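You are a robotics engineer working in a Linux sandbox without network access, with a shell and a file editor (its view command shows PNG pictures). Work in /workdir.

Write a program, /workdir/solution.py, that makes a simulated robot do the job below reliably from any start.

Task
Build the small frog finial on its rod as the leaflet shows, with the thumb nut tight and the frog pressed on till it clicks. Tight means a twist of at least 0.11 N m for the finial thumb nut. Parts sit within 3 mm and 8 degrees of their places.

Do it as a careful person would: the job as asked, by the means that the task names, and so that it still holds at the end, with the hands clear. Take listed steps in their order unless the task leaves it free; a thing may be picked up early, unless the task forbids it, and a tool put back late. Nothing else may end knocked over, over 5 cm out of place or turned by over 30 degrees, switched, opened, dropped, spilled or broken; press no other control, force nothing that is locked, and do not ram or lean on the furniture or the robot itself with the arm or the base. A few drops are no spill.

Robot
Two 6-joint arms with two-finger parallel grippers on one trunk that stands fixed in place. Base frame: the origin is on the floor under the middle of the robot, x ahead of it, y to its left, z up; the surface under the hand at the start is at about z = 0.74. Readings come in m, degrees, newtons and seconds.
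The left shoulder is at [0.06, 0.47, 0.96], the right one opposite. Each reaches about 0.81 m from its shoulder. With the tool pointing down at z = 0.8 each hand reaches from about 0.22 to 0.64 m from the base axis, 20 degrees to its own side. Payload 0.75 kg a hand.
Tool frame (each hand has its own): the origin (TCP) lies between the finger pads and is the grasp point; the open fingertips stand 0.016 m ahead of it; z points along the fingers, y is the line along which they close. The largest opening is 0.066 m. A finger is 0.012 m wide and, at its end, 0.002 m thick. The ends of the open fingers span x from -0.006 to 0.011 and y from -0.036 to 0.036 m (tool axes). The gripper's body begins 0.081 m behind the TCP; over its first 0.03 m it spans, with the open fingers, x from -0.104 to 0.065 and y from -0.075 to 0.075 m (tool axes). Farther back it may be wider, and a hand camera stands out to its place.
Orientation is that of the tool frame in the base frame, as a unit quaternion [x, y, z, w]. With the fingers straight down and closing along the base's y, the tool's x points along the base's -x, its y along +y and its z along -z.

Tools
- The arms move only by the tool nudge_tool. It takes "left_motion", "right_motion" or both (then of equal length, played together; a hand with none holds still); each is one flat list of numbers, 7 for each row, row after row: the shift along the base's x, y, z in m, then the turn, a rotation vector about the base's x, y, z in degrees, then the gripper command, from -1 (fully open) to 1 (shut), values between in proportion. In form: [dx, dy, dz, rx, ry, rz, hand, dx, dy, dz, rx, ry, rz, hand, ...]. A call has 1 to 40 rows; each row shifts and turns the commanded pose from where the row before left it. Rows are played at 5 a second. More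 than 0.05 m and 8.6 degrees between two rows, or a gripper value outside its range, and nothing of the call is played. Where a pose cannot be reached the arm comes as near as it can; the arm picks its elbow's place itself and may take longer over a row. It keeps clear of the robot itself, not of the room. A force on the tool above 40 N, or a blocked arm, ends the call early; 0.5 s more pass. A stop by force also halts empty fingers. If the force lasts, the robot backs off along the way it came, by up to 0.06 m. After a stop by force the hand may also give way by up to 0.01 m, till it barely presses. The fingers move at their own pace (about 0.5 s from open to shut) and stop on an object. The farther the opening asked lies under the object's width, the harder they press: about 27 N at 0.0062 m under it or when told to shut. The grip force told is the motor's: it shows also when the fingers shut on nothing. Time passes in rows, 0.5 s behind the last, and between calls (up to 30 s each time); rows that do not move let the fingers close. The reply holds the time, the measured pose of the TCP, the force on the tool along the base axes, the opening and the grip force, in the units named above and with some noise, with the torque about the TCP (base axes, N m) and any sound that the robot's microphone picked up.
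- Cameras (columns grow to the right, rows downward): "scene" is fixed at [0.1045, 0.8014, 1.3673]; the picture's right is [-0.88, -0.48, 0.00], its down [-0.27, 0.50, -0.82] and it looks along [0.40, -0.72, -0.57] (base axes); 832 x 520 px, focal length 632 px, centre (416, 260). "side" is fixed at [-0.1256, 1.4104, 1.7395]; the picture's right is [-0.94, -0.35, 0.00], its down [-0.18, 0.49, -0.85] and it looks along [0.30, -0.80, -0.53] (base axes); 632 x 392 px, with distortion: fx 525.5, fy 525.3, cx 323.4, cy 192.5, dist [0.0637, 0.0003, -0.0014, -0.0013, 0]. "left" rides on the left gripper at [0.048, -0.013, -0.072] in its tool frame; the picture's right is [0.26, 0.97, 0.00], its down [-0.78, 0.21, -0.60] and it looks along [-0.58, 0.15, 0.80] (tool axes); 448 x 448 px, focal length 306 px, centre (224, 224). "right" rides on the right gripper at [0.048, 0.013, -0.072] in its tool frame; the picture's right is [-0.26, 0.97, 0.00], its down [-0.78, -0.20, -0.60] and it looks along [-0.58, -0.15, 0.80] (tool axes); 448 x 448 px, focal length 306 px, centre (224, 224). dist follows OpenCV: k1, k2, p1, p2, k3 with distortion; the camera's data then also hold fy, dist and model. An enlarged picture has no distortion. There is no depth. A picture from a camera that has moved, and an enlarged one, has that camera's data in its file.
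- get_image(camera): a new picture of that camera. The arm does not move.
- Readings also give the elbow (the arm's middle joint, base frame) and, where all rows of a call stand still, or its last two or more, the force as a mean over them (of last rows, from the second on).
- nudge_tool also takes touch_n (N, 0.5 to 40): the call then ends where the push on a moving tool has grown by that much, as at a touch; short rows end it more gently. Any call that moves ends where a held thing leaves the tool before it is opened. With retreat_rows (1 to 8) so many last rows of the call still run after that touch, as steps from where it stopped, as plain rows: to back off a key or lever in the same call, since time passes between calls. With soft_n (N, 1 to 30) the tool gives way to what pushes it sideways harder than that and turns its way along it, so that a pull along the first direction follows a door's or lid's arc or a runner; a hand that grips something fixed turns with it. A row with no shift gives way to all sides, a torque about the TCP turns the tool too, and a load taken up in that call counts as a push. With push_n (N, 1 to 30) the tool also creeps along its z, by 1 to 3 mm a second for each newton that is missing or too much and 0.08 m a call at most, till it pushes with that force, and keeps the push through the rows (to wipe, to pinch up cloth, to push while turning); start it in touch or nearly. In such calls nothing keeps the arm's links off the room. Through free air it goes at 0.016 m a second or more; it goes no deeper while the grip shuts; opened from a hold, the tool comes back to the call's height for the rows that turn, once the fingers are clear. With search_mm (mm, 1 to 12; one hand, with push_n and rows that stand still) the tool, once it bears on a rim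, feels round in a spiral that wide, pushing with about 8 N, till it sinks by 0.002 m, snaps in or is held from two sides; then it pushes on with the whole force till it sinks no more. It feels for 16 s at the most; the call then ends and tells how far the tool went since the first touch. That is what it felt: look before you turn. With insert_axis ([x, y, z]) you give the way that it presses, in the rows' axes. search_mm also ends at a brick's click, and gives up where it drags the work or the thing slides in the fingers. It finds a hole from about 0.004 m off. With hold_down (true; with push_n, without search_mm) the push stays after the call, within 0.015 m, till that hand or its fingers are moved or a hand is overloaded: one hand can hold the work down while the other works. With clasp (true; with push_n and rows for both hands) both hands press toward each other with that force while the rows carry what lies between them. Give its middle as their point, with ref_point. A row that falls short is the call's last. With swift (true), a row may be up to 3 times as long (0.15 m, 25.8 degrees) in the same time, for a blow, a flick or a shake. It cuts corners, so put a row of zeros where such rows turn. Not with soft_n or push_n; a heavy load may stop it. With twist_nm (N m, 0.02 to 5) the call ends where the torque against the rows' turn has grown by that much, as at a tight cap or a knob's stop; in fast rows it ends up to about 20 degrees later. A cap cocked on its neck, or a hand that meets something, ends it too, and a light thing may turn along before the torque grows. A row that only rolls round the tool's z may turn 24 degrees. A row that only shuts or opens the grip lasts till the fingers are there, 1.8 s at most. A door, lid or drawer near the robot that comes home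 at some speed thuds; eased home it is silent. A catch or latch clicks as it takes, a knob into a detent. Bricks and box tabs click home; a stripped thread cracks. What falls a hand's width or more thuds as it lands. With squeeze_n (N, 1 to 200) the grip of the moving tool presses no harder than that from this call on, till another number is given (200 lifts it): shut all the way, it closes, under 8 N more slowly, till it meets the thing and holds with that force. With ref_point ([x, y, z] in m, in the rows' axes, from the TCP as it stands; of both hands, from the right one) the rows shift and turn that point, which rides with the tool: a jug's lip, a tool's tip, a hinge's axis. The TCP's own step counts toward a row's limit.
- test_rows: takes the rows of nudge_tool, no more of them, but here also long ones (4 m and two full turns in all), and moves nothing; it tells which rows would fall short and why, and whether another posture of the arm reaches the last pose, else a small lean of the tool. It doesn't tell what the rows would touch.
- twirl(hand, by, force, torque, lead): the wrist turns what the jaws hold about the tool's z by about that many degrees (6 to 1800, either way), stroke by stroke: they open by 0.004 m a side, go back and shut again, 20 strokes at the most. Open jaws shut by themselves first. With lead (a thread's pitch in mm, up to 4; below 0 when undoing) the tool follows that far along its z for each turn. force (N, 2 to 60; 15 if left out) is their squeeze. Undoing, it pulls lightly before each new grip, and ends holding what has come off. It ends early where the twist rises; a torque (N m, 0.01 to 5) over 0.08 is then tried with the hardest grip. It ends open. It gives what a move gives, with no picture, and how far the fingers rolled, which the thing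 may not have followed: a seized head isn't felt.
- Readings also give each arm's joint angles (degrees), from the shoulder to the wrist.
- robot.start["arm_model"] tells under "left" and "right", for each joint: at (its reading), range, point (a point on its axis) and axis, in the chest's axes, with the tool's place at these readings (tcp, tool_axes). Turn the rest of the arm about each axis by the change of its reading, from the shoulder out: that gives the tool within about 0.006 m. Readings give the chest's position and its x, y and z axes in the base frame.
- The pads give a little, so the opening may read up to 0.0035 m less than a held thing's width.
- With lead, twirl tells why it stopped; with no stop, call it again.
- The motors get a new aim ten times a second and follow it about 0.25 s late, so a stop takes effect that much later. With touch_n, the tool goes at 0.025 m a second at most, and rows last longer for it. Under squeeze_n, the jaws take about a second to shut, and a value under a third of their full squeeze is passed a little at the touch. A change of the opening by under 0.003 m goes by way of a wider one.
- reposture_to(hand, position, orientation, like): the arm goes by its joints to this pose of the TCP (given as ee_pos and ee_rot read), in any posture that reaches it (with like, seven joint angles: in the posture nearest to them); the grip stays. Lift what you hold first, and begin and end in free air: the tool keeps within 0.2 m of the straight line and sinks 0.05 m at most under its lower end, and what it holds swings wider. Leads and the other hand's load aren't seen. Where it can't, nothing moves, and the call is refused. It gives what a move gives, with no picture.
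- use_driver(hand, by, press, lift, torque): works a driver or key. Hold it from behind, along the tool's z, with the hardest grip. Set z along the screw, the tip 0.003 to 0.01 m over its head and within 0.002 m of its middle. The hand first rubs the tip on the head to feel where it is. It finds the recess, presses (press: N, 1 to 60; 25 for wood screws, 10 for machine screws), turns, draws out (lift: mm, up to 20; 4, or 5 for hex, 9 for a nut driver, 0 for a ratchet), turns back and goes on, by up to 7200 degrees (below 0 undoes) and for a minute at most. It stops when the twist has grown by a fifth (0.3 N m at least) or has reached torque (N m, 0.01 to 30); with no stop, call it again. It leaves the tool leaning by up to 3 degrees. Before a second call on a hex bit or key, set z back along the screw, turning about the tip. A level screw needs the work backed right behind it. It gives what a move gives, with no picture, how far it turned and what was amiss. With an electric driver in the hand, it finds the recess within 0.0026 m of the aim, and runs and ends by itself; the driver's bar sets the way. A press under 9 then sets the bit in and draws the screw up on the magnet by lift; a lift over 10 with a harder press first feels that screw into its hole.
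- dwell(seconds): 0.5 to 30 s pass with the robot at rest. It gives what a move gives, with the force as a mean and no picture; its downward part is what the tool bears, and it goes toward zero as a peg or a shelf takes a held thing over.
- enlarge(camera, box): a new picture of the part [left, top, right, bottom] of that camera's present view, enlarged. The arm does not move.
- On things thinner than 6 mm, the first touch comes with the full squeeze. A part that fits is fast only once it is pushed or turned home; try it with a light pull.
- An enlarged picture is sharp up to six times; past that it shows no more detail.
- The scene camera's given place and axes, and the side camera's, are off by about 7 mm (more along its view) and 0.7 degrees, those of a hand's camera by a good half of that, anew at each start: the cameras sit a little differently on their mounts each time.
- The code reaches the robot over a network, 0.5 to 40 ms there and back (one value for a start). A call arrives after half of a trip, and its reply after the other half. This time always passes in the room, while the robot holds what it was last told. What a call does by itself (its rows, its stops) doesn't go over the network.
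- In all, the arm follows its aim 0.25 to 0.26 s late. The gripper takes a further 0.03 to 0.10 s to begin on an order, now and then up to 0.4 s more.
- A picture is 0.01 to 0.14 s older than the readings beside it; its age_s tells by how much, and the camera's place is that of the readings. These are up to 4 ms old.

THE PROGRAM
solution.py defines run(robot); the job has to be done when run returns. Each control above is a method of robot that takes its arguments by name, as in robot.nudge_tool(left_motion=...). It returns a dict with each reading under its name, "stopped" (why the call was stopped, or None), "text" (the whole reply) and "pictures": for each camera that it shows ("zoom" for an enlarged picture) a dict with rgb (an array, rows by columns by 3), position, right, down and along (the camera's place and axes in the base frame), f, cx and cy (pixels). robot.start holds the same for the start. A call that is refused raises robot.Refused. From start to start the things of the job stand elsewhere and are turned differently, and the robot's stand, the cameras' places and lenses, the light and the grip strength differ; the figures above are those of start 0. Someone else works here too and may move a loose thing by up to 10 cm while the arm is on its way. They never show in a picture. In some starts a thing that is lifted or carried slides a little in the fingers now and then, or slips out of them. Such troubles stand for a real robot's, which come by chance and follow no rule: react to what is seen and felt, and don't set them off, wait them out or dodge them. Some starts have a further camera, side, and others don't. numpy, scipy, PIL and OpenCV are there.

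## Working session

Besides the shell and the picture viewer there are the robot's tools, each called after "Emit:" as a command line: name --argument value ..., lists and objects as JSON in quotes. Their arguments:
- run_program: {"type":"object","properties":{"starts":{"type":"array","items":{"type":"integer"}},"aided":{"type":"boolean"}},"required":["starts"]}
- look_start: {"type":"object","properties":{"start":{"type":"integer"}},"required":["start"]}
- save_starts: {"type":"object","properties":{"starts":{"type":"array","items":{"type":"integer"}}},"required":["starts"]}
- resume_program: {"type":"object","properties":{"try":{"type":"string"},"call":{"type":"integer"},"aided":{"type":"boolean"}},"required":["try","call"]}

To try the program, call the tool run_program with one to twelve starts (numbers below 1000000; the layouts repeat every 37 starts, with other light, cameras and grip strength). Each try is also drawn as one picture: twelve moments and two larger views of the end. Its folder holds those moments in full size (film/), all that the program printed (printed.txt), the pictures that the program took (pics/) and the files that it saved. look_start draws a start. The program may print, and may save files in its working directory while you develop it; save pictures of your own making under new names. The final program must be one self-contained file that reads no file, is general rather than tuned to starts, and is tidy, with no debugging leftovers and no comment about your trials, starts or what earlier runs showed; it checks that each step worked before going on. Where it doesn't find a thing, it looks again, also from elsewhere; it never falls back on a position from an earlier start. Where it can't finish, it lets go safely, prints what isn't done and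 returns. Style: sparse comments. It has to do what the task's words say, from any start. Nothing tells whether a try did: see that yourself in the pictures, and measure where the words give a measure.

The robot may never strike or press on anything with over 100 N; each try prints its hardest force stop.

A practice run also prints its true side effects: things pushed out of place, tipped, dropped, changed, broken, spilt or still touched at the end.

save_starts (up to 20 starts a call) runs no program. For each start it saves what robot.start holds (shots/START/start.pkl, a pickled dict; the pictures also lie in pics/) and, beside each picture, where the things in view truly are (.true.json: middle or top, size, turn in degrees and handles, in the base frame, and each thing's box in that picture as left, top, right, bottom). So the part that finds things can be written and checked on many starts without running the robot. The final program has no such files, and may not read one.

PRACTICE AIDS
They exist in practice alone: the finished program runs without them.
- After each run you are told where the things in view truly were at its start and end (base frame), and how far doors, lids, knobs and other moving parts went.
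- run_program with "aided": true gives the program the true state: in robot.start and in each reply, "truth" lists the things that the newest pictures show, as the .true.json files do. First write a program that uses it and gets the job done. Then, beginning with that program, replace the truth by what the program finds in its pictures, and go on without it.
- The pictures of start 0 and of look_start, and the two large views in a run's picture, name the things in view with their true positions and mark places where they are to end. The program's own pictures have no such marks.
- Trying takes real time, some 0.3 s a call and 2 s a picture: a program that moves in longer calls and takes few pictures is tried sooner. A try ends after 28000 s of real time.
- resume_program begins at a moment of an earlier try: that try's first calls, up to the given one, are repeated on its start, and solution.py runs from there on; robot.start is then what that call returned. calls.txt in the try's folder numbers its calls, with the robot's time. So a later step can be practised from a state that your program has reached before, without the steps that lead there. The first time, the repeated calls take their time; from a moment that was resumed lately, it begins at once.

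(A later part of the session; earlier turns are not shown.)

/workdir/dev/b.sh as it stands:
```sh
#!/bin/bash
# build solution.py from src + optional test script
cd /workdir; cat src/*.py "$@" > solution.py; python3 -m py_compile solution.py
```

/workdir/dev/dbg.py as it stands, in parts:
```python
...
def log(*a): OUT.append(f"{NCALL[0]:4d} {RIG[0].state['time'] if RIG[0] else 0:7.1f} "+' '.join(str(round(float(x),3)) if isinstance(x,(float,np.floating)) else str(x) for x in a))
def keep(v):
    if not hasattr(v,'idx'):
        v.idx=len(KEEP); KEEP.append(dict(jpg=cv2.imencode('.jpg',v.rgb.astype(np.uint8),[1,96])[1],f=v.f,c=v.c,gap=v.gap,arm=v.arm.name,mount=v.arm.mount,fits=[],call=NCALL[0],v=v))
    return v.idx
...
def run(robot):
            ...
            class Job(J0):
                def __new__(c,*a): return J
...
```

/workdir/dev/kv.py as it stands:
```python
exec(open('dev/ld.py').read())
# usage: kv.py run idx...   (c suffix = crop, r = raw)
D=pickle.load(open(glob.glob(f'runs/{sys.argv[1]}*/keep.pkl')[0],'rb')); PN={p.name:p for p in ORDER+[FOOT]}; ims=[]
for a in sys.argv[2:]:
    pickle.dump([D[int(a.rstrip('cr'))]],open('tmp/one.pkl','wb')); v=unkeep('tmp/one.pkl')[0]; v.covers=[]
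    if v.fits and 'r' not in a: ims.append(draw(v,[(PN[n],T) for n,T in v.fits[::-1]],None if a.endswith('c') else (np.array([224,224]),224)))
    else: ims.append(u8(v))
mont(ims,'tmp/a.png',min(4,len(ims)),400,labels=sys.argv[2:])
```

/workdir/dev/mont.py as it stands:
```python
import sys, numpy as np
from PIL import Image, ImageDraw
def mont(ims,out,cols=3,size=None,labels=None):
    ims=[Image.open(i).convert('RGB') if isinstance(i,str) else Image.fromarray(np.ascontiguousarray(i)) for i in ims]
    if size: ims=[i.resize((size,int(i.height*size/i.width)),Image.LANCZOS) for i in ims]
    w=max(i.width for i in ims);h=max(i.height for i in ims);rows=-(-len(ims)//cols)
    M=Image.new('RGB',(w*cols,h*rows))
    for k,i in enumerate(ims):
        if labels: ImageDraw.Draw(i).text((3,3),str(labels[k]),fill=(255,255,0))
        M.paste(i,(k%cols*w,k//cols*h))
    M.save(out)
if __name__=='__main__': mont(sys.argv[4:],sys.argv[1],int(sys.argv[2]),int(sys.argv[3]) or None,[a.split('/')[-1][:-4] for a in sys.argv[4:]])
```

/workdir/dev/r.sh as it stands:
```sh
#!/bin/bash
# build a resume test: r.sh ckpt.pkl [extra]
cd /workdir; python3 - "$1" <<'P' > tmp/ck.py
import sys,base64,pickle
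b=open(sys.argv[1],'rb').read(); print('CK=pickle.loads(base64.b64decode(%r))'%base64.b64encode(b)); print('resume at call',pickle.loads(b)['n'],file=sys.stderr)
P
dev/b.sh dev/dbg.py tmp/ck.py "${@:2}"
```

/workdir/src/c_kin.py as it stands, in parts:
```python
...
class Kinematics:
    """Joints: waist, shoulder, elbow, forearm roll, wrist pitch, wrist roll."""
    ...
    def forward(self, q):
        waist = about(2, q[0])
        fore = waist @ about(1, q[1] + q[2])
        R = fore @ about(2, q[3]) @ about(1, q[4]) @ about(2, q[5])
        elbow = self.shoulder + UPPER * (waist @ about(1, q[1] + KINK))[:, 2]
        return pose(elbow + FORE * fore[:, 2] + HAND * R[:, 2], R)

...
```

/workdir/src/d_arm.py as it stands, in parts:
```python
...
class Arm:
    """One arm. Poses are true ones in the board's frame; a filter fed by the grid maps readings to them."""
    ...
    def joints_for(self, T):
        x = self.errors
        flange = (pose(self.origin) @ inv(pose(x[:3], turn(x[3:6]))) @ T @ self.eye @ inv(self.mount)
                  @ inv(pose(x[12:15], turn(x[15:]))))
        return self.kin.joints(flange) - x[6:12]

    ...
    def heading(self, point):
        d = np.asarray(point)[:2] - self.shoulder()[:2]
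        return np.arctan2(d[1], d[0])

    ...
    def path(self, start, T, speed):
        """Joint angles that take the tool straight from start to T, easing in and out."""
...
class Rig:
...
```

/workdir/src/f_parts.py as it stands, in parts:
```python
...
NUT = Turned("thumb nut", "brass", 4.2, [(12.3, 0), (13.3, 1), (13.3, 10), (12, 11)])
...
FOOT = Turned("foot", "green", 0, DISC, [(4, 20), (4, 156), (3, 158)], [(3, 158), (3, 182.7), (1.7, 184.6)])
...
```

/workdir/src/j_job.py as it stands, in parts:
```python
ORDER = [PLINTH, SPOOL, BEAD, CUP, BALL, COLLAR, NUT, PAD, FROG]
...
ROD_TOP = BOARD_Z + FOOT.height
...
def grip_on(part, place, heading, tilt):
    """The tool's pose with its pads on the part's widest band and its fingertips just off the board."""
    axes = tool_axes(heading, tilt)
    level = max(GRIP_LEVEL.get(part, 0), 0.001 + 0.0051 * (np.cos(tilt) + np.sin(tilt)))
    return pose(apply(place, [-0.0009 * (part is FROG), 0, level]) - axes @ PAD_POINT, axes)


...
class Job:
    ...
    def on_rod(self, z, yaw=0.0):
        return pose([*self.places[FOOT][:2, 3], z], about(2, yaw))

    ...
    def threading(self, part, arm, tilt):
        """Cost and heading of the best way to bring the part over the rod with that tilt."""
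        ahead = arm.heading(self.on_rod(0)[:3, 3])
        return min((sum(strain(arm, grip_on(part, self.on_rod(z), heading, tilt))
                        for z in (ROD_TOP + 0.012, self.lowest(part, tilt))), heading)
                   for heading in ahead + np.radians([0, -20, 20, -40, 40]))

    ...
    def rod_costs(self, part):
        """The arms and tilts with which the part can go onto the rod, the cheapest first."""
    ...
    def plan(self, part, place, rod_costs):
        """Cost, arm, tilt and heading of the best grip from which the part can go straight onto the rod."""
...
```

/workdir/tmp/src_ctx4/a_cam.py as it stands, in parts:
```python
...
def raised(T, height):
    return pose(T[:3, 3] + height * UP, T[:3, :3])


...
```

Emit:
run_program --starts '[2,4,6,3]'

```text
start 2: the program ran to its end; ended at 801 s after 532 calls; force stops 0; side effects: none; picture: runs/033_start2/film.png
truly, at the start (base frame, m): weighted finial foot middle [0.408, -0.09, 0.841], turned 176.0 degrees; plinth disc middle [0.469, -0.284, 0.755], turned -108.0 degrees; waisted spool middle [0.656, 0.126, 0.764], turned -136.0 degrees; bead ring middle [0.525, 0.238, 0.754], turned -98.0 degrees; flared cup middle [0.531, -0.041, 0.757], turned -100.0 degrees; finial ball middle [0.614, -0.051, 0.774], turned -145.0 degrees; neck collar middle [0.463, -0.2, 0.756], turned -87.0 degrees; lily pad middle [0.402, 0.066, 0.753], turned 13.0 degrees; finial thumb nut middle [0.527, -0.21, 0.754], turned 78.0 degrees; little frog middle [0.566, -0.318, 0.768], turned 125.0 degrees; finial project board middle [0.515, -0.032, 0.744], turned -90.0 degrees
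truly, at the end (base frame, m): weighted finial foot middle [0.41, -0.09, 0.841], turned 174.0 degrees; plinth disc middle [0.41, -0.09, 0.775], turned -71.0 degrees; waisted spool middle [0.409, -0.09, 0.796], turned -172.0 degrees; bead ring middle [0.41, -0.091, 0.816], turned 7.0 degrees; flared cup middle [0.409, -0.091, 0.829], turned -112.0 degrees; finial ball middle [0.41, -0.091, 0.862], turned -157.0 degrees; neck collar middle [0.41, -0.091, 0.894], turned 13.0 degrees; lily pad middle [0.409, -0.091, 0.916], turned 4.0 degrees; finial thumb nut middle [0.41, -0.09, 0.906], turned 73.0 degrees; little frog middle [0.41, -0.09, 0.941], turned 137.0 degrees
Attempt 1 with the bead ring: the bead ring is not seen where it was.
The finial is built, with the thumb nut tight and the frog clicked on.
calls 426 time 801.1 cpu 35 real 1153

start 4: the program ran to its end; ended at 704 s after 474 calls; force stops 0; side effects: none; picture: runs/033_start4/film.png
truly, at the start (base frame, m): weighted finial foot middle [0.354, 0.006, 0.841], turned -85.0 degrees; plinth disc middle [0.49, 0.021, 0.755], turned 146.0 degrees; waisted spool middle [0.536, 0.154, 0.764], turned -158.0 degrees; bead ring middle [0.564, 0.292, 0.754], turned -81.0 degrees; flared cup middle [0.335, -0.208, 0.757], turned 126.0 degrees; finial ball middle [0.426, 0.277, 0.774], turned -99.0 degrees; neck collar middle [0.444, 0.114, 0.756], turned -167.0 degrees; lily pad middle [0.313, 0.212, 0.753], turned -100.0 degrees; finial thumb nut middle [0.302, 0.1, 0.754], turned -62.0 degrees; little frog middle [0.623, 0.028, 0.768], turned -112.0 degrees; finial project board middle [0.47, 0.065, 0.744], turned -90.0 degrees
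truly, at the end (base frame, m): weighted finial foot middle [0.351, 0.006, 0.841], turned -90.0 degrees; plinth disc middle [0.351, 0.006, 0.775], turned 129.0 degrees; waisted spool middle [0.351, 0.006, 0.796], turned 172.0 degrees; bead ring middle [0.35, 0.007, 0.816], turned -126.0 degrees; flared cup middle [0.35, 0.006, 0.829], turned 134.0 degrees; finial ball middle [0.351, 0.006, 0.862], turned -136.0 degrees; neck collar middle [0.351, 0.006, 0.894], turned 171.0 degrees; lily pad middle [0.351, 0.006, 0.916], turned -113.0 degrees; little frog middle [0.35, 0.007, 0.941], turned -148.0 degrees
The finial is built, with the thumb nut tight and the frog clicked on.
calls 381 time 703.8 cpu 28 real 1053

start 6: the program ran to its end; ended at 1025 s after 687 calls; force stops 0; side effects: none; picture: runs/033_start6/film.png
truly, at the start (base frame, m): weighted finial foot middle [0.57, 0.251, 0.841], turned -176.0 degrees; plinth disc middle [0.39, -0.277, 0.755], turned 126.0 degrees; waisted spool middle [0.611, -0.058, 0.764], turned -7.0 degrees; bead ring middle [0.509, 0.046, 0.754], turned -153.0 degrees; flared cup middle [0.544, -0.228, 0.757], turned 96.0 degrees; finial ball middle [0.324, 0.267, 0.774], turned -172.0 degrees; neck collar middle [0.427, 0.158, 0.756], turned -156.0 degrees; lily pad middle [0.314, -0.004, 0.753], turned -1.0 degrees; finial thumb nut middle [0.596, 0.117, 0.754], turned 176.0 degrees; little frog middle [0.374, -0.144, 0.768], turned -63.0 degrees; finial project board middle [0.462, -0.031, 0.744], turned -91.0 degrees; finial leaflet middle [0.779, -0.096, 0.873], turned -91.0 degrees
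truly, at the end (base frame, m): weighted finial foot middle [0.564, 0.248, 0.841], turned 176.0 degrees; plinth disc middle [0.564, 0.248, 0.775], turned 170.0 degrees; waisted spool middle [0.564, 0.249, 0.796], turned 40.0 degrees; bead ring middle [0.564, 0.249, 0.816], turned -141.0 degrees; flared cup middle [0.564, 0.249, 0.829], turned -170.0 degrees; finial ball middle [0.564, 0.249, 0.862], turned -170.0 degrees; neck collar middle [0.565, 0.249, 0.894], turned -148.0 degrees; lily pad middle [0.564, 0.249, 0.916], turned 42.0 degrees; finial thumb nut middle [0.564, 0.248, 0.906], turned 125.0 degrees; little frog middle [0.565, 0.248, 0.941], turned 67.0 degrees
Attempt 1 with the waisted spool: the waisted spool is not seen where it was.
Attempt 1 with the finial ball: the finial ball is not in the hand.
The finial is built, with the thumb nut tight and the frog clicked on.
calls 551 time 1025.4 cpu 52 real 1459

start 3: the program ran to its end; ended at 892 s after 615 calls; force stops 0; side effects: none; picture: runs/033_start3/film.png
truly, at the start (base frame, m): weighted finial foot middle [0.516, -0.042, 0.841], turned -89.0 degrees; plinth disc middle [0.561, -0.267, 0.755], turned -28.0 degrees; waisted spool middle [0.425, 0.297, 0.764], turned 105.0 degrees; bead ring middle [0.609, 0.087, 0.754], turned -43.0 degrees; flared cup middle [0.307, -0.318, 0.757], turned 120.0 degrees; finial ball middle [0.408, -0.003, 0.774], turned 15.0 degrees; neck collar middle [0.594, -0.152, 0.756], turned 105.0 degrees; lily pad middle [0.321, -0.008, 0.753], turned -59.0 degrees; finial thumb nut middle [0.469, 0.145, 0.754], turned -146.0 degrees; little frog middle [0.442, -0.235, 0.768], turned 143.0 degrees; finial project board middle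 [0.466, -0.043, 0.744], turned -89.0 degrees
truly, at the end (base frame, m): weighted finial foot middle [0.516, -0.042, 0.841], turned -90.0 degrees; plinth disc middle [0.517, -0.042, 0.775], turned -23.0 degrees; waisted spool middle [0.516, -0.043, 0.796], turned 51.0 degrees; bead ring middle [0.516, -0.043, 0.816], turned -58.0 degrees; flared cup middle [0.516, -0.042, 0.829], turned -99.0 degrees; finial ball middle [0.516, -0.042, 0.862], turned 2.0 degrees; neck collar middle [0.516, -0.041, 0.894], turned 106.0 degrees; lily pad middle [0.516, -0.042, 0.916], turned -73.0 degrees; finial thumb nut middle [0.516, -0.042, 0.906], turned -95.0 degrees; little frog middle [0.517, -0.041, 0.941], turned 134.0 degrees
Attempt 1 with the thumb nut: no free way was found for the left arm.
The finial is built, with the thumb nut tight and the frog clicked on.
calls 513 time 891.8 cpu 33 real 1356
```

View /workdir/runs/033_start6/film.png

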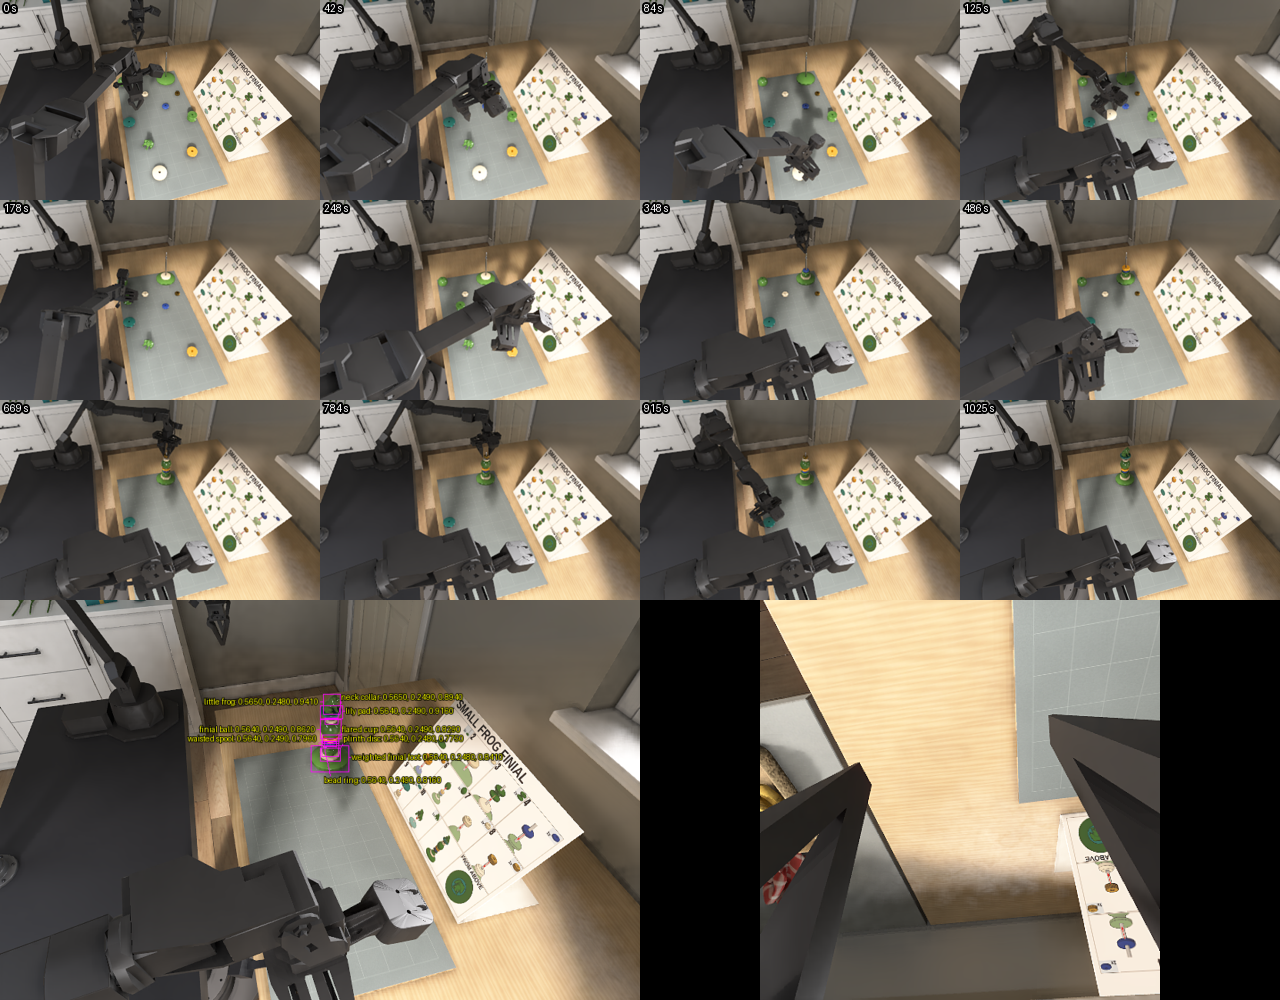

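```bash
cd /workdir && cp solution.py tmp/sol_033.py
grep -v "push miss\|twist\|see_nut\|option" runs/033_start6/log.txt | cut -c1-170 | sed -n 1,125p
```

```text
  14    55.0 take_stock  
  16    67.6    fit refit foot [12] 0.73 [-0.2 -0.1 -0. ] [ 0. -0.  0.] gap 66.1
  16    67.6 mount plinth disc
  16    67.6 plan_relay plinth disc 
  16    67.6   -> plan_relay (0.9327 (right 0.0 0.5459) [-45.  -0. 749.])
  16    67.6 pick plinth disc right 0.0 0.5459
  18    76.7    fit refit plinth disc [13] 0.86 [ 0.   0.2 -0. ] [-0.  0. -0.] gap 66.1
  19    78.7    fit refit plinth disc [14] 0.87 [ 0.1  0.1 -0. ] [ 0.  0. -0.] gap 66.1
  24    86.3 put_down [-45.  -0. 749.]
  30    98.0 let_go 0.786
  32   100.4 pick plinth disc left 0.2618 -0.9351
  34   111.8    fit refit plinth disc [16] 0.74 [-1.1 -0.5  0. ] [-0. -0.  0.] gap 66.1
  35   113.4    fit refit plinth disc [17] 0.75 [-0.  -0.1  0. ] [-0. -0. -0.] gap 66.1
  44   124.7    fit in_hand plinth disc [18] 0.74 [-0.1  0.3  0. ] [-0.4  0.2  0.1] gap 56.8
  44   124.7 thread 0.2618
  46   130.5    nofix 19
  46   130.5    fit in_hand plinth disc [19] 0.76 [ 0.1 -0.  -0.2] [-0.3 -0.  -0. ] gap 56.8
  46   130.5    fit check_rod foot [19] 0.73 [-0.1  0.8 -0. ] [ 0. -0. -0.] gap 56.8
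  46   130.5 hover 
  48   133.5    nofix 20
  48   133.5    fit in_hand plinth disc [20] 0.7 [ 0.1 -0.  -0.1] [-0.1 -0.2  0. ] gap 56.8
  49   135.3 slide_down  0.2618
  53   142.8 let_go 0.9486
  55   146.6 rise_on_rod plinth disc
  56   148.9    fit refit foot [21] 0.7 [-0.1  0.1 -0. ] [ 0. -0.  0.] gap 66.1
  56   148.9    fit rise_on_rod plinth disc [21] 0.73 [-0.4  0.2  0.1] [-0. -0.  0.] gap 66.1
  56   148.9   -> rise_on_rod 0.0001
  56   148.9 mount waisted spool
  56   148.9 plan_relay waisted spool 
  56   148.9   -> plan_relay (0.5135 (right 0.6109 0.659) [-135.  150.  749.])
  56   148.9 pick waisted spool right 0.6109 0.659
  58   158.8    nofix 22
  58   158.8    fit refit waisted spool [22] 0.84 [-0.3 -1.1 -1.3] [-0.  0.  0.] gap 65.8
  59   160.3    nofix 23
  59   160.3    fit refit waisted spool [23] 0.86 [-0.1  0.1 -0.9] [-0.  0.  0.] gap 62.3
  67   170.9 put_down [-135.  150.  749.]
  71   180.3 let_go 0.804
  73   182.7 pick waisted spool left 0.1309 -0.8985
  75   193.6    fit refit waisted spool [25] 0.63 [ 0.  -0.7 -0. ] [ 0. -0.  0.] gap 66.1
  76   195.4    fit refit waisted spool [26] 0.07 [ 4.  -1.5  0. ] [ 0. -0.  0.] gap 62.2
  76   195.4 TROUBLE in pick the waisted spool is not seen where it was
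  76   195.4 recover waisted spool 
  76   195.4 withdraw left
  80   202.2 withdraw right
  95   255.4 take_stock  
  97   269.2    fit refit foot [39] 0.73 [-0.3 -0.3 -0. ] [ 0. -0.  0.] gap 65.9
  97   269.2 pick waisted spool left 0.1309 -0.8738
  98   272.3    fit refit waisted spool [40] 0.67 [-0.1 -0.4 -0. ] [-0. -0. -0.] gap 65.9
  99   274.3    fit refit waisted spool [41] 0.65 [ 0.1 -0.  -0. ] [0. 0. 0.] gap 62.0
 106   283.4    fit in_hand waisted spool [42] 0.81 [ 0.5 -0.3 -0.6] [-0.1  0.6  0.1] gap 42.9
 106   283.4 thread 0.1309
 109   290.3    fit in_hand waisted spool [43] 0.79 [-0.1  0.1  0. ] [ 0.3  0.  -0. ] gap 42.9
 109   290.3    fit check_rod plinth disc [43] 0.74 [-0.7 -0.   0. ] [ 0. -0.  0.] gap 42.9
 109   290.3 hover 
 114   296.6    fit in_hand waisted spool [44] 0.79 [-0.1  0.1  0.1] [ 0.1  0.  -0. ] gap 42.9
 116   299.9 slide_down  0.1309
 120   308.3 let_go 0.9486
 122   311.9 rise_on_rod waisted spool
 123   314.9    fit refit foot [45] 0.68 [ 0.   0.2 -0. ] [-0. -0. -0.] gap 65.9
 123   314.9    fit rise_on_rod waisted spool [45] 0.69 [ 0.4  0.2 -1.3] [-0.  0. -0.] gap 65.9
 123   314.9   -> rise_on_rod -0.0013
 123   314.9 mount bead ring
 123   314.9 pick bead ring left 0.3054 -0.7412
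 124   318.5    fit refit bead ring [46] 0.62 [ 0.6 -0.3  0. ] [-0. -0. -0.] gap 65.9
 125   320.5    fit refit bead ring [47] 0.53 [-0.4  0.4  0. ] [-0. -0. -0.] gap 51.8
 129   326.2    fit in_hand bead ring [48] 0.8 [-0.2  0.2  0.1] [-0.3 -0.3  0. ] gap 33.2
 129   326.2 thread 0.3054
 131   331.8    nofix 49
 131   331.8    fit in_hand bead ring [49] 0.78 [ 0.4 -0.  -0.4] [ 0.  -0.6 -0. ] gap 33.2
 131   331.8    fit check_rod waisted spool [49] 0.53 [-0.7  0.1 -0. ] [-0. -0.  0.] gap 33.2
 131   331.8 hover 
 133   335.1    nofix 50
 133   335.1    fit in_hand bead ring [50] 0.8 [ 0.3 -0.  -0.3] [-0.1 -0.5 -0. ] gap 33.2
 134   336.9 slide_down  0.3054
 138   344.6 let_go 0.9486
 140   348.4 rise_on_rod bead ring
 141   350.5    fit refit foot [51] 0.7 [-0.  -0.1  0. ] [ 0. -0.  0.] gap 65.7
 141   350.5    fit rise_on_rod bead ring [51] 0.69 [-0.1 -0.  -0.7] [ 0. -0.  0.] gap 65.7
 141   350.5   -> rise_on_rod -0.0007
 141   350.5 mount flared cup
 141   350.5 plan_relay flared cup 
 141   350.5   -> plan_relay (0.8519 (right 0.0 0.4783) [-135.  -50.  749.])
 141   350.5 pick flared cup right 0.0 0.4783
 143   359.8    fit refit flared cup [52] 0.77 [-0.   0.1 -0. ] [-0.  0.  0.] gap 66.0
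 144   361.6    nofix 53
 144   361.6    fit refit flared cup [53] 0.82 [0.3 0.  0.2] [-0.  0.  0.] gap 59.9
 150   370.2 put_down [-135.  -50.  749.]
 155   381.3 let_go 0.79
 157   383.9 pick flared cup left 0.2618 -1.103
 160   396.4    fit refit flared cup [55] 0.77 [-1.1 -2.1 -0. ] [ 0.  0. -0.] gap 65.7
 161   398.1    fit refit flared cup [56] 0.71 [ 0.1 -0.  -0. ] [0. 0. 0.] gap 60.1
 166   405.1    fit in_hand flared cup [57] 0.81 [ 0.5 -0.4 -1.1] [-0.3  0.1  0. ] gap 42.0
 166   405.1 thread 0.2618
 168   412.4    nofix 58
 168   412.4    fit in_hand flared cup [58] 0.82 [-0.4 -0.1  0.4] [-0.3  0.2 -0. ] gap 42.0
 168   412.4    fit check_rod bead ring [58] 0.56 [-0.1  0.7  0. ] [-0. -0.  0.] gap 42.0
 168   412.4 hover 
 170   415.6    nofix 59
 170   415.6    fit in_hand flared cup [59] 0.79 [-0.1  0.   0. ] [-0.   0.2 -0. ] gap 42.0
 171   417.2 slide_down  0.2618
 175   424.8 let_go 0.9486
 177   428.6 rise_on_rod flared cup
 178   431.0    fit refit foot [60] 0.68 [ 0.1 -0.3  0. ] [ 0. -0.  0.] gap 66.1
 178   431.0    fit rise_on_rod flared cup [60] 0.71 [-0.1  0.4 -1.3] [ 0. -0.  0.] gap 66.1
 178   431.0   -> rise_on_rod -0.0013
 178   431.0 mount finial ball
 178   431.0 pick finial ball left 0.1309 -0.6436
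 179   433.9    fit refit finial ball [61] 0.74 [ 0.1 -0.6 -0. ] [ 0. -0. -0.] gap 66.1
 180   435.6    fit refit finial ball [62] 0.73 [ 0.  0. -0.] [ 0. -0.  0.] gap 66.1
 184   442.9    REPLY nudge_tool stopped in row 7 (left hand): the held thing left the tool; the commanded pose is now the measured one ['stopped in row 7 (left hand): th
 185   443.6 TROUBLE in pick the finial ball is not in the hand
 185   443.6 recover finial ball 
 185   443.6 withdraw left
 189   450.0 withdraw right
 204   503.2 take_stock  
 206   518.6    fit refit foot [75] 0.7 [-0.3 -0.6 -0. ] [ 0. -0.  0.] gap 66.0
 206   518.6 pick finial ball left 0.1309 -0.6511
 207   521.3    fit refit finial ball [76] 0.76 [ 0.2 -0.3 -0. ] [ 0. -0.  0.] gap 66.0
 208   523.1    fit refit finial ball [77] 0.79 [ 0.1  0.  -0. ] [ 0. -0. -0.] gap 66.0
 212   529.5    fit in_hand finial ball [78] 0.73 [ 0.3 -0.1 -0.9] [ 0.2  0.8 -0. ] gap 54.4
 212   529.5 thread 0.1309
 214   536.5    fit in_hand finial ball [79] 0.72 [-0.2 -0.1  0.1] [-0.1 -0.1 -0. ] gap 54.4
 214   536.5    fit check_rod flared cup [79] 0.64 [-0.6  0.5  0. ] [ 0. -0.  0.] gap 54.4
 214   536.5 hover 
 219   542.6    fit in_hand finial ball [80] 0.71 [-0.  0. -0.] [ 0.   0.1 -0.1] gap 54.4
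```

```bash
cd /workdir && grep -v "option\|in_hand\|refit\|hover\|nofix" runs/033_start6/log.txt | cut -c1-150 | sed -n '/mount thumb nut/,$p' | awk '/twist/{printf "%s ", $4; next} /see_nut/{printf "(%s) ", $8; next} {print}'; echo; grep -h -B6 -A3 "TROUBLE" runs/033_start3/log.txt | cut -c1-170; python3 dev/kv.py 033_start6 25 26 62 76
```

```text
 248   594.5 mount thumb nut
 248   594.5 pick thumb nut left 0.48 -0.0444
 257   609.3 thread 0.48
 259   615.1    fit check_rod neck collar [91] 0.63 [-1.   0.6 -0. ] [-0.  0. -0.] gap 25.6
 262   620.1    push miss [ 0.1 -0.1  5.3] F [-5.2  2.4  6.6]
 263   621.6    push miss [ 0.3 -0.   0.5] F [-3.7  0.6  3.7]
 263   621.6 slide_down  0.48
 264   623.1    push miss [-0.4  0.3  0.9] F [-6.   3.4  8. ]
 264   623.1 let_go 0.9486
 266   625.7 rise_on_rod thumb nut
 267   627.6    fit rise_on_rod thumb nut [93] 0.71 [-0.2  0.1  0.9] [-0. -0.  0.] gap 65.4
 267   627.6   -> rise_on_rod 0.0069
 267   627.6 run_down left 0.0436 0.0069
(0.56) 0.023 (0.58) 0.028 (0.58) 0.003 (0.57) 0.007 (0.6) 0.037 (0.59) -0.001 (0.57) -0.007 (0.58) 0.008 (0.63) -0.019 (0.65) 0.018 (0.63) -0.007 (0.65) 0.032 (0.65) 0.036 (0.65) 0.052 (0.64) 0.023 (0.66) -0.008 (0.63)  380   786.1 tighten left 0.0436
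(0.61) 0.038 0.07 0.084 0.034 0.043 0.038 (0.6) 0.037 -0.01 0.028 0.047 0.046 0.015 (0.56) 0.069 0.025 0.016 0.066 0.012 0.001 (0.6) 0.026 0.039 0.016 0.086 0.012 0.068 (0.58) 0.036 0.045 0.025 0.039 0.069 0.045 (0.58) -0.003 0.024 0.035 0.061 0.021 0.03 (0.6) 0.001 0.028 0.038 0.077 0.074 0.069 (0.58) 0.091 0.09 0.166 0.132 0.148 0.056 (0.56) 0.221 0.25  487   899.1 rise_on_rod thumb nut
 488   902.8    fit rise_on_rod thumb nut [120] 0.78 [-0.1  0.2 -6.7] [-0. -0.  0.] gap 65.5
 488   902.8   -> rise_on_rod -0.0007
 488   902.8 mount lily pad
 488   902.8 pick lily pad left 0.0873 -1.0624
 497   918.6 thread 0.0873
 499   924.8    fit check_rod thumb nut [124] 0.77 [-0.5  0.6 -0. ] [-0. -0.  0.] gap 55.3
 503   930.8    push miss [-0.4  0.8 -0.7] F [ 8.3 -5.   1.6]
 503   930.8 slide_down  0.0873
 504   932.3    push miss [-0.2  0.5 -0.2] F [0.5 0.4 1.2]
 504   932.3 let_go 0.9486
 506   934.9 rise_on_rod lily pad
 507   938.3    fit rise_on_rod lily pad [126] 0.68 [ 0.2  0.  -1.2] [-0.  0.  0.] gap 66.0
 507   938.3   -> rise_on_rod -0.0012
 507   938.3 mount frog
 507   938.3 plan_relay frog 
 507   938.3   -> plan_relay (0.3976 (right 0.0 0.4765) [-135.   -0.  749.])
 507   938.3 pick frog right 0.0 0.4765
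 515   956.1 put_down [-135.   -0.  749.]
 519   965.0    push miss [-0.1  1.2  1.1] F [-0.6  0.1  4.8]
 519   965.0 let_go 0.8135
 521   968.1 pick frog left 0.0873 -1.4942
 531   991.2 thread 0.0873
 533   998.2    fit check_rod lily pad [133] 0.72 [-1.   0.2 -0. ] [-0. -0.  0.] gap 44.5
 538  1005.2    push miss [-0.5 -0.4 -1. ] F [ 6.8 -3.6  0.6]
 538  1005.2 press 
 539  1006.5    push miss [ 0.2 -0.3  4.4] F [ 6.2 -1.8  2.5]
 540  1007.9    REPLY nudge_tool None ['heard: snap']
 540  1007.9    push miss [ 0.2 -0.2  7.3] F [-5.1  1.  10.9]
 541  1008.8    push miss [-0.  -0.1  3.1] F [-5.5  1.8  2.1]
 541  1008.8 let_go 0.9755
 543  1011.6 rise_on_rod frog
 544  1015.1    fit rise_on_rod frog [135] 0.6 [ 0.1 -0.3  0.9] [ 0.   0.  -1.5] gap 65.9
 544  1015.1   -> rise_on_rod 0.0009
 544  1015.1 leave
 544  1015.1 withdraw left
 548  1020.5 withdraw right

 154   348.9 pick thumb nut left 0.6109 -2.2552
 156   360.2    fit refit thumb nut [52] 0.69 [0.1 0.  0. ] [-0.  0. -0.] gap 65.9
 157   362.2    nofix 53
 157   362.2    fit refit thumb nut [53] 0.77 [0.8 1.1 0.8] [-0.  0.  0.] gap 43.1
 163   370.3    fit in_hand thumb nut [54] 0.87 [-0.6 -0.3 -0.5] [-0.7  0.8  0. ] gap 25.4
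 163   370.3 thread 0.6109
 163   370.3 TROUBLE in thread no free way was found for the left arm
 163   370.3 recover thumb nut 
 163   370.3 withdraw left
 166   376.0 withdraw right
```

View /workdir/tmp/a.png

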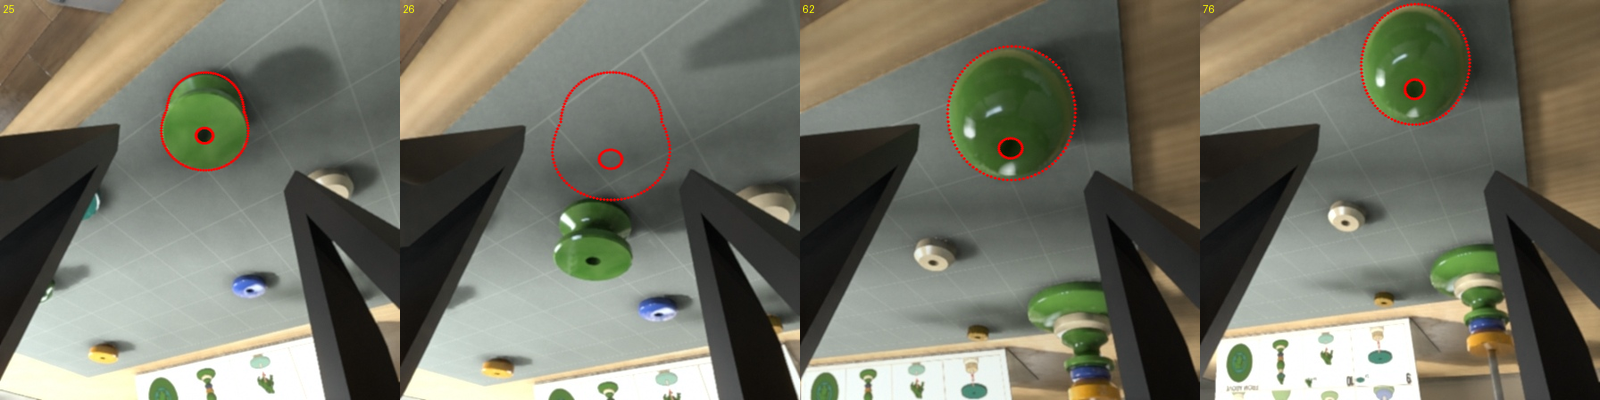

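```bash
cd /workdir && for s in 2 3 4 6; do echo "== $s"; grep "run_down" runs/033_start$s/log.txt; sed -n '/ tighten /,/rise_on_rod/p' runs/033_start$s/log.txt | grep "twist\|see_nut" | tail -16 | cut -c13-130; done; grep -A22 "TROUBLE" runs/033_start3/log.txt | grep -v option | cut -c1-150; grep -A45 "TROUBLE" runs/033_start3/log.txt | grep "pick\|thread\|put_"
```

```text
== 2
 193   463.9 run_down right 0.0 0.0072
    twist 0.028 F [-3.  -2.6 -2.1] gap 25.7
    twist 0.013 F [1.2 1.1 0.4] gap 25.7
    twist 0.041 F [-2.3 -1.9 -3.3] gap 25.7
    twist 0.02 F [-3.3 -1.1 -2.6] gap 25.7
    twist -0.0 F [ 0.  -1.  -3.2] gap 25.7
    fit see_nut thumb nut [91] 0.59 [ 0.4 -1.6 -0.2] [0. 0. 0.] gap 36.0
    twist 0.059 F [2.6 1.5 5.9] gap 25.8
    twist 0.06 F [-2.2 -1.7 -0.3] gap 25.8
    twist 0.069 F [-1.3 -1.6  0.7] gap 25.8
    twist 0.109 F [-2.  -0.8 -0.9] gap 25.8
    twist 0.114 F [-2.2 -2.6 -0.6] gap 25.8
    twist 0.1 F [0.6 0.5 0.1] gap 25.8
    fit see_nut thumb nut [92] 0.59 [ 0.1 -0.1 -0.1] [ 0. -0. -0.] gap 35.6
    twist 0.19 F [2.3 3.4 4.3] gap 25.6
    twist 0.2 F [3.  2.2 4.6] gap 25.6
    twist 0.243 F [2.6 3.6 4.8] gap 25.6
== 3
 202   480.2 run_down right 0.3491 0.0074
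    fit see_nut thumb nut [87] 0.71 [0.  0.3 0.2] [ 0. -0.  0.] gap 36.0
    twist -0.029 F [2.6 0.8 2.4] gap 25.2
    twist 0.063 F [0.7 1.5 4. ] gap 25.2
    twist 0.065 F [-1.9 -3.3  0.4] gap 25.2
    twist 0.133 F [-1.   0.   2.2] gap 25.1
    twist 0.115 F [ 1.6  2.1 -0.4] gap 25.1
    twist 0.15 F [3.7 3.2 4.9] gap 25.2
    fit see_nut thumb nut [88] 0.69 [0.2 0.2 0.1] [ 0. -0.  0.] gap 36.2
    twist 0.126 F [2.6 1.1 4.8] gap 25.4
    twist 0.19 F [2.8 2.4 1.5] gap 25.4
    twist 0.202 F [-0.3 -0.3 -3.3] gap 25.4
    twist 0.229 F [-0.8 -1.2 -4.5] gap 25.4
== 4
 155   351.0 run_down left 0.0 0.0074
    twist 0.013 F [ 1.4 -2.7  0.2] gap 26.0
    twist 0.045 F [ 3.  -4.5  0. ] gap 26.0
    fit see_nut thumb nut [75] 0.64 [-0.4 -0.1  0. ] [0. 0. 0.] gap 35.7
    twist 0.041 F [-1.2  3.4 -0.8] gap 26.0
    twist 0.083 F [ 3.2 -3.9 -0.5] gap 26.0
    twist 0.072 F [ 1.7 -3.9 -0.2] gap 26.0
    twist 0.076 F [ 1.6 -1.8 -1.3] gap 26.0
    twist 0.111 F [ 1.5 -4.2  1.9] gap 26.0
    twist 0.118 F [-2.6  3.3 -1. ] gap 26.0
    fit see_nut thumb nut [76] 0.67 [ 0.1  0.2 -0.1] [0. 0. 0.] gap 36.1
    twist 0.118 F [ 3.3 -3.3  3.3] gap 25.6
    twist 0.144 F [ 2.6 -3.9  2.3] gap 25.6
    twist 0.157 F [ 2.1 -3.2  1. ] gap 25.6
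    twist 0.196 F [ 1.6 -2.7  0.1] gap 25.6
    twist 0.215 F [ 2.7 -4.1  3.4] gap 25.6
    twist 0.243 F [ 1.6 -2.2  0.7] gap 25.6
== 6
 267   627.6 run_down left 0.0436 0.0069
    twist 0.001 F [ 0.4 -0.9  1.1] gap 25.6
    twist 0.028 F [-2.4  1.  -0.6] gap 25.6
    twist 0.038 F [-3.4  0.9 -0.3] gap 25.6
    twist 0.077 F [-0.1 -1.5  0.4] gap 25.6
    twist 0.074 F [-0.7 -0.2 -0.7] gap 25.6
    twist 0.069 F [-3.2  1.1 -1.2] gap 25.6
    fit see_nut thumb nut [118] 0.58 [ 0.1 -0.1 -0.4] [0. 0. 0.] gap 35.9
    twist 0.091 F [ 2.4 -1.3 -0.1] gap 25.4
    twist 0.09 F [ 0.  -0.7  0.1] gap 25.4
    twist 0.166 F [ 1.6  0.  -0.2] gap 25.4
    twist 0.132 F [-1.7  0.4  0.2] gap 25.4
    twist 0.148 F [ 3.6 -1.7  2.9] gap 25.4
    twist 0.056 F [-5.   0.7 -0.3] gap 25.5
    fit see_nut thumb nut [119] 0.56 [-1.3  0.1 -0.6] [ 0.  0. -0.] gap 35.7
    twist 0.221 F [-7.5  2.5  0.2] gap 25.4
    twist 0.25 F [-7.8  2.2  0.7] gap 25.4
 163   370.3 TROUBLE in thread no free way was found for the left arm
 163   370.3 recover thumb nut 
 163   370.3 withdraw left
 166   376.0 withdraw right
 175   408.2 take_stock  
 175   408.2 put_down [  6.  189.3 749.8]
 180   427.3    push miss [ 0.1 -0.3  1.6] F [-4.6  2.3  3.4]
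 180   427.3 let_go 0.785
 183   437.1    fit refit foot [62] 0.79 [-0.4 -0.4  0. ] [ 0. -0.  0.] gap 65.9
 183   437.1 pick thumb nut left 0.6109 -2.2525
 184   444.5    fit refit thumb nut [63] 0.73 [-0.8 -1.8  0. ] [-0.  0.  0.] gap 65.9
 185   446.5    nofix 64
 185   446.5    fit refit thumb nut [64] 0.75 [0.3 1.5 1.3] [-0.  0.  0.] gap 42.8
 189   452.3    fit in_hand thumb nut [65] 0.87 [-0.4 -0.2 -0.7] [-1.   0.4  0. ] gap 25.3
 189   452.3 thread 0.6109
 192   466.0    fit in_hand thumb nut [66] 0.85 [-0.1  0.2  0.1] [ 0.1 -0.2 -0. ] gap 25.3
 192   466.0    fit check_rod neck collar [66] 0.77 [-0.   0.7 -0. ] [ 0. -0.  0.] gap 25.3
 192   466.0 hover 
 196   470.7    fit in_hand thumb nut [67] 0.85 [ 0.1 -0.1 -0.1] [ 0.  -0.1  0. ] gap 25.3
 197   472.4    push miss [-0.  -0.1 -2.3] F [ 5.5 -5.8  0.7]
 163   370.3 TROUBLE in thread no free way was found for the left arm
 175   408.2 put_down [  6.  189.3 749.8]
 183   437.1 pick thumb nut left 0.6109 -2.2525
 189   452.3 thread 0.6109
```

```bash
cd /workdir && cat > dev/off.py <<'E'
exec(open('/workdir/dev/ld.py').read())
PN={p.name:p for p in ORDER+[FOOT]}
def offline(path):
    d=pickle.load(open(path,'rb'))
    J=Job.__new__(Job); J.rig=rig=Rig.__new__(Rig); rig.state=d['state']; rig.arms={}; rig.clicks=0; J.load=J.picked_from=None; J.left_at=d['left_at']
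    for n,x in d['arms'].items():
        a=Arm.__new__(Arm); a.__dict__.update(x); a.rig=rig; a.kin=Kinematics(x['sh']); rig.arms[n]=a
    J.arms=list(rig.arms.values()); J.places={PN[k]:T for k,T in d['places'].items()}; J.built=[PN[k] for k in d['built']]; J.to_do=[PN[k] for k in d['to_do']]
    return J
def teleport(a,T):
    F=a.kin.forward(a.joints_for(T)); a.rig.state[a.name+'_ee_pos']=F[:3,3]; a.rig.state[a.name+'_ee_rot']=Rotation.from_matrix(F[:3,:3]).as_quat()
E
cat > tmp/o1.py <<'E'
exec(open('dev/off.py').read())
J=offline('runs/033_start3/mount_nut.pkl'); rc=J.rod_costs(NUT)
print([(round(c,2),a.name,round(t,2)) for c,a,t in rc][:30]); print({p.name:(T[:2,3]*1e3).round() for p,T in J.places.items()})
c,a,t,h=J.plan(NUT,J.places[NUT],rc); print(c,a.name,t,h, a.heading(J.places[NUT][:3,3]))
T=raised(grip_on(NUT,J.places[NUT],h,t),.065); print(np.degrees(a.joints_for(T)))
G=grip_on(NUT,J.on_rod(ROD_TOP+.022),J.threading(NUT,a,t)[1],t); print(np.degrees(a.joints_for(G)))
for q in a.path(T,G,.15): print(np.degrees(q))
E
python3 tmp/o1.py
```

```text
[(np.float64(1.28), 'right', np.float64(0.39)), (np.float64(1.32), 'right', np.float64(0.44)), (np.float64(1.44), 'right', np.float64(0.35)), (np.float64(1.44), 'right', np.float64(0.48)), (np.float64(1.57), 'right', np.float64(0.52)), (np.float64(1.7), 'right', np.float64(0.57)), (np.float64(1.83), 'right', np.float64(0.61)), (np.float64(2.0), 'right', np.float64(0.31)), (np.float64(2.78), 'left', np.float64(0.61))]
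{'foot': array([50.,  0.]), 'thumb nut': array([  5., 188.]), 'lily pad': array([-144.,   36.]), 'frog': array([ -26., -192.])}
3.1038292293450427 left 0.6108652381980153 -2.2551954269428918 -0.6843991001479952
[-26.98  47.63  66.07 -31.41  77.79 117.24]
[-49.32  52.87  28.47   3.06  64.51   3.73]
[-26.98  47.63  66.07 -31.41  77.79 117.24]
[-27.53  47.45  65.51 -30.75  77.57 114.89]
[-28.08  47.28  64.93 -30.07  77.34 112.47]
[-28.66  47.11  64.31 -29.35  77.1  109.94]
[-29.27  46.94  63.63 -28.57  76.85 107.24]
[-29.94  46.78  62.9  -27.72  76.57 104.31]
[-30.65  46.62  62.08 -26.79  76.27 101.13]
[-31.42  46.46  61.18 -25.77  75.94  97.68]
[-32.25  46.32  60.19 -24.66  75.58  93.93]
[-33.14  46.2   59.1  -23.44  75.19  89.89]
[-34.08  46.11  57.92 -22.13  74.76  85.57]
[-35.06  46.05  56.64 -20.74  74.3   81.01]
[-36.08  46.03  55.27 -19.26  73.8   76.23]
[-37.11  46.06  53.84 -17.73  73.27  71.29]
[-38.16  46.14  52.33 -16.15  72.71  66.24]
[-39.2   46.27  50.78 -14.55  72.12  61.12]
[-40.22  46.46  49.2  -12.94  71.5   56.02]
[-41.21  46.7   47.6  -11.35  70.87  50.97]
[-42.15  46.99  46.    -9.8   70.23  46.04]
[-43.05  47.33  44.41  -8.3   69.58  41.28]
[-43.88  47.7   42.84  -6.88  68.95  36.73]
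[-44.65  48.11  41.31  -5.54  68.34  32.43]
[-45.36  48.55  39.82  -4.3   67.76  28.41]
[-46.    49.    38.39  -3.15  67.22  24.67]
[-46.58  49.47  37.01  -2.1   66.72  21.24]
[-47.1   49.94  35.69  -1.15  66.27  18.09]
[-47.56  50.41  34.43  -0.29  65.87  15.22]
[-47.97  50.88  33.21   0.49  65.51  12.59]
[-48.35  51.36  32.03   1.2   65.2   10.18]
[-48.69  51.84  30.87   1.85  64.93   7.93]
[-49.01  52.34  29.69   2.47  64.7    5.8 ]
[-49.32  52.87  28.47   3.06  64.51   3.73]
```

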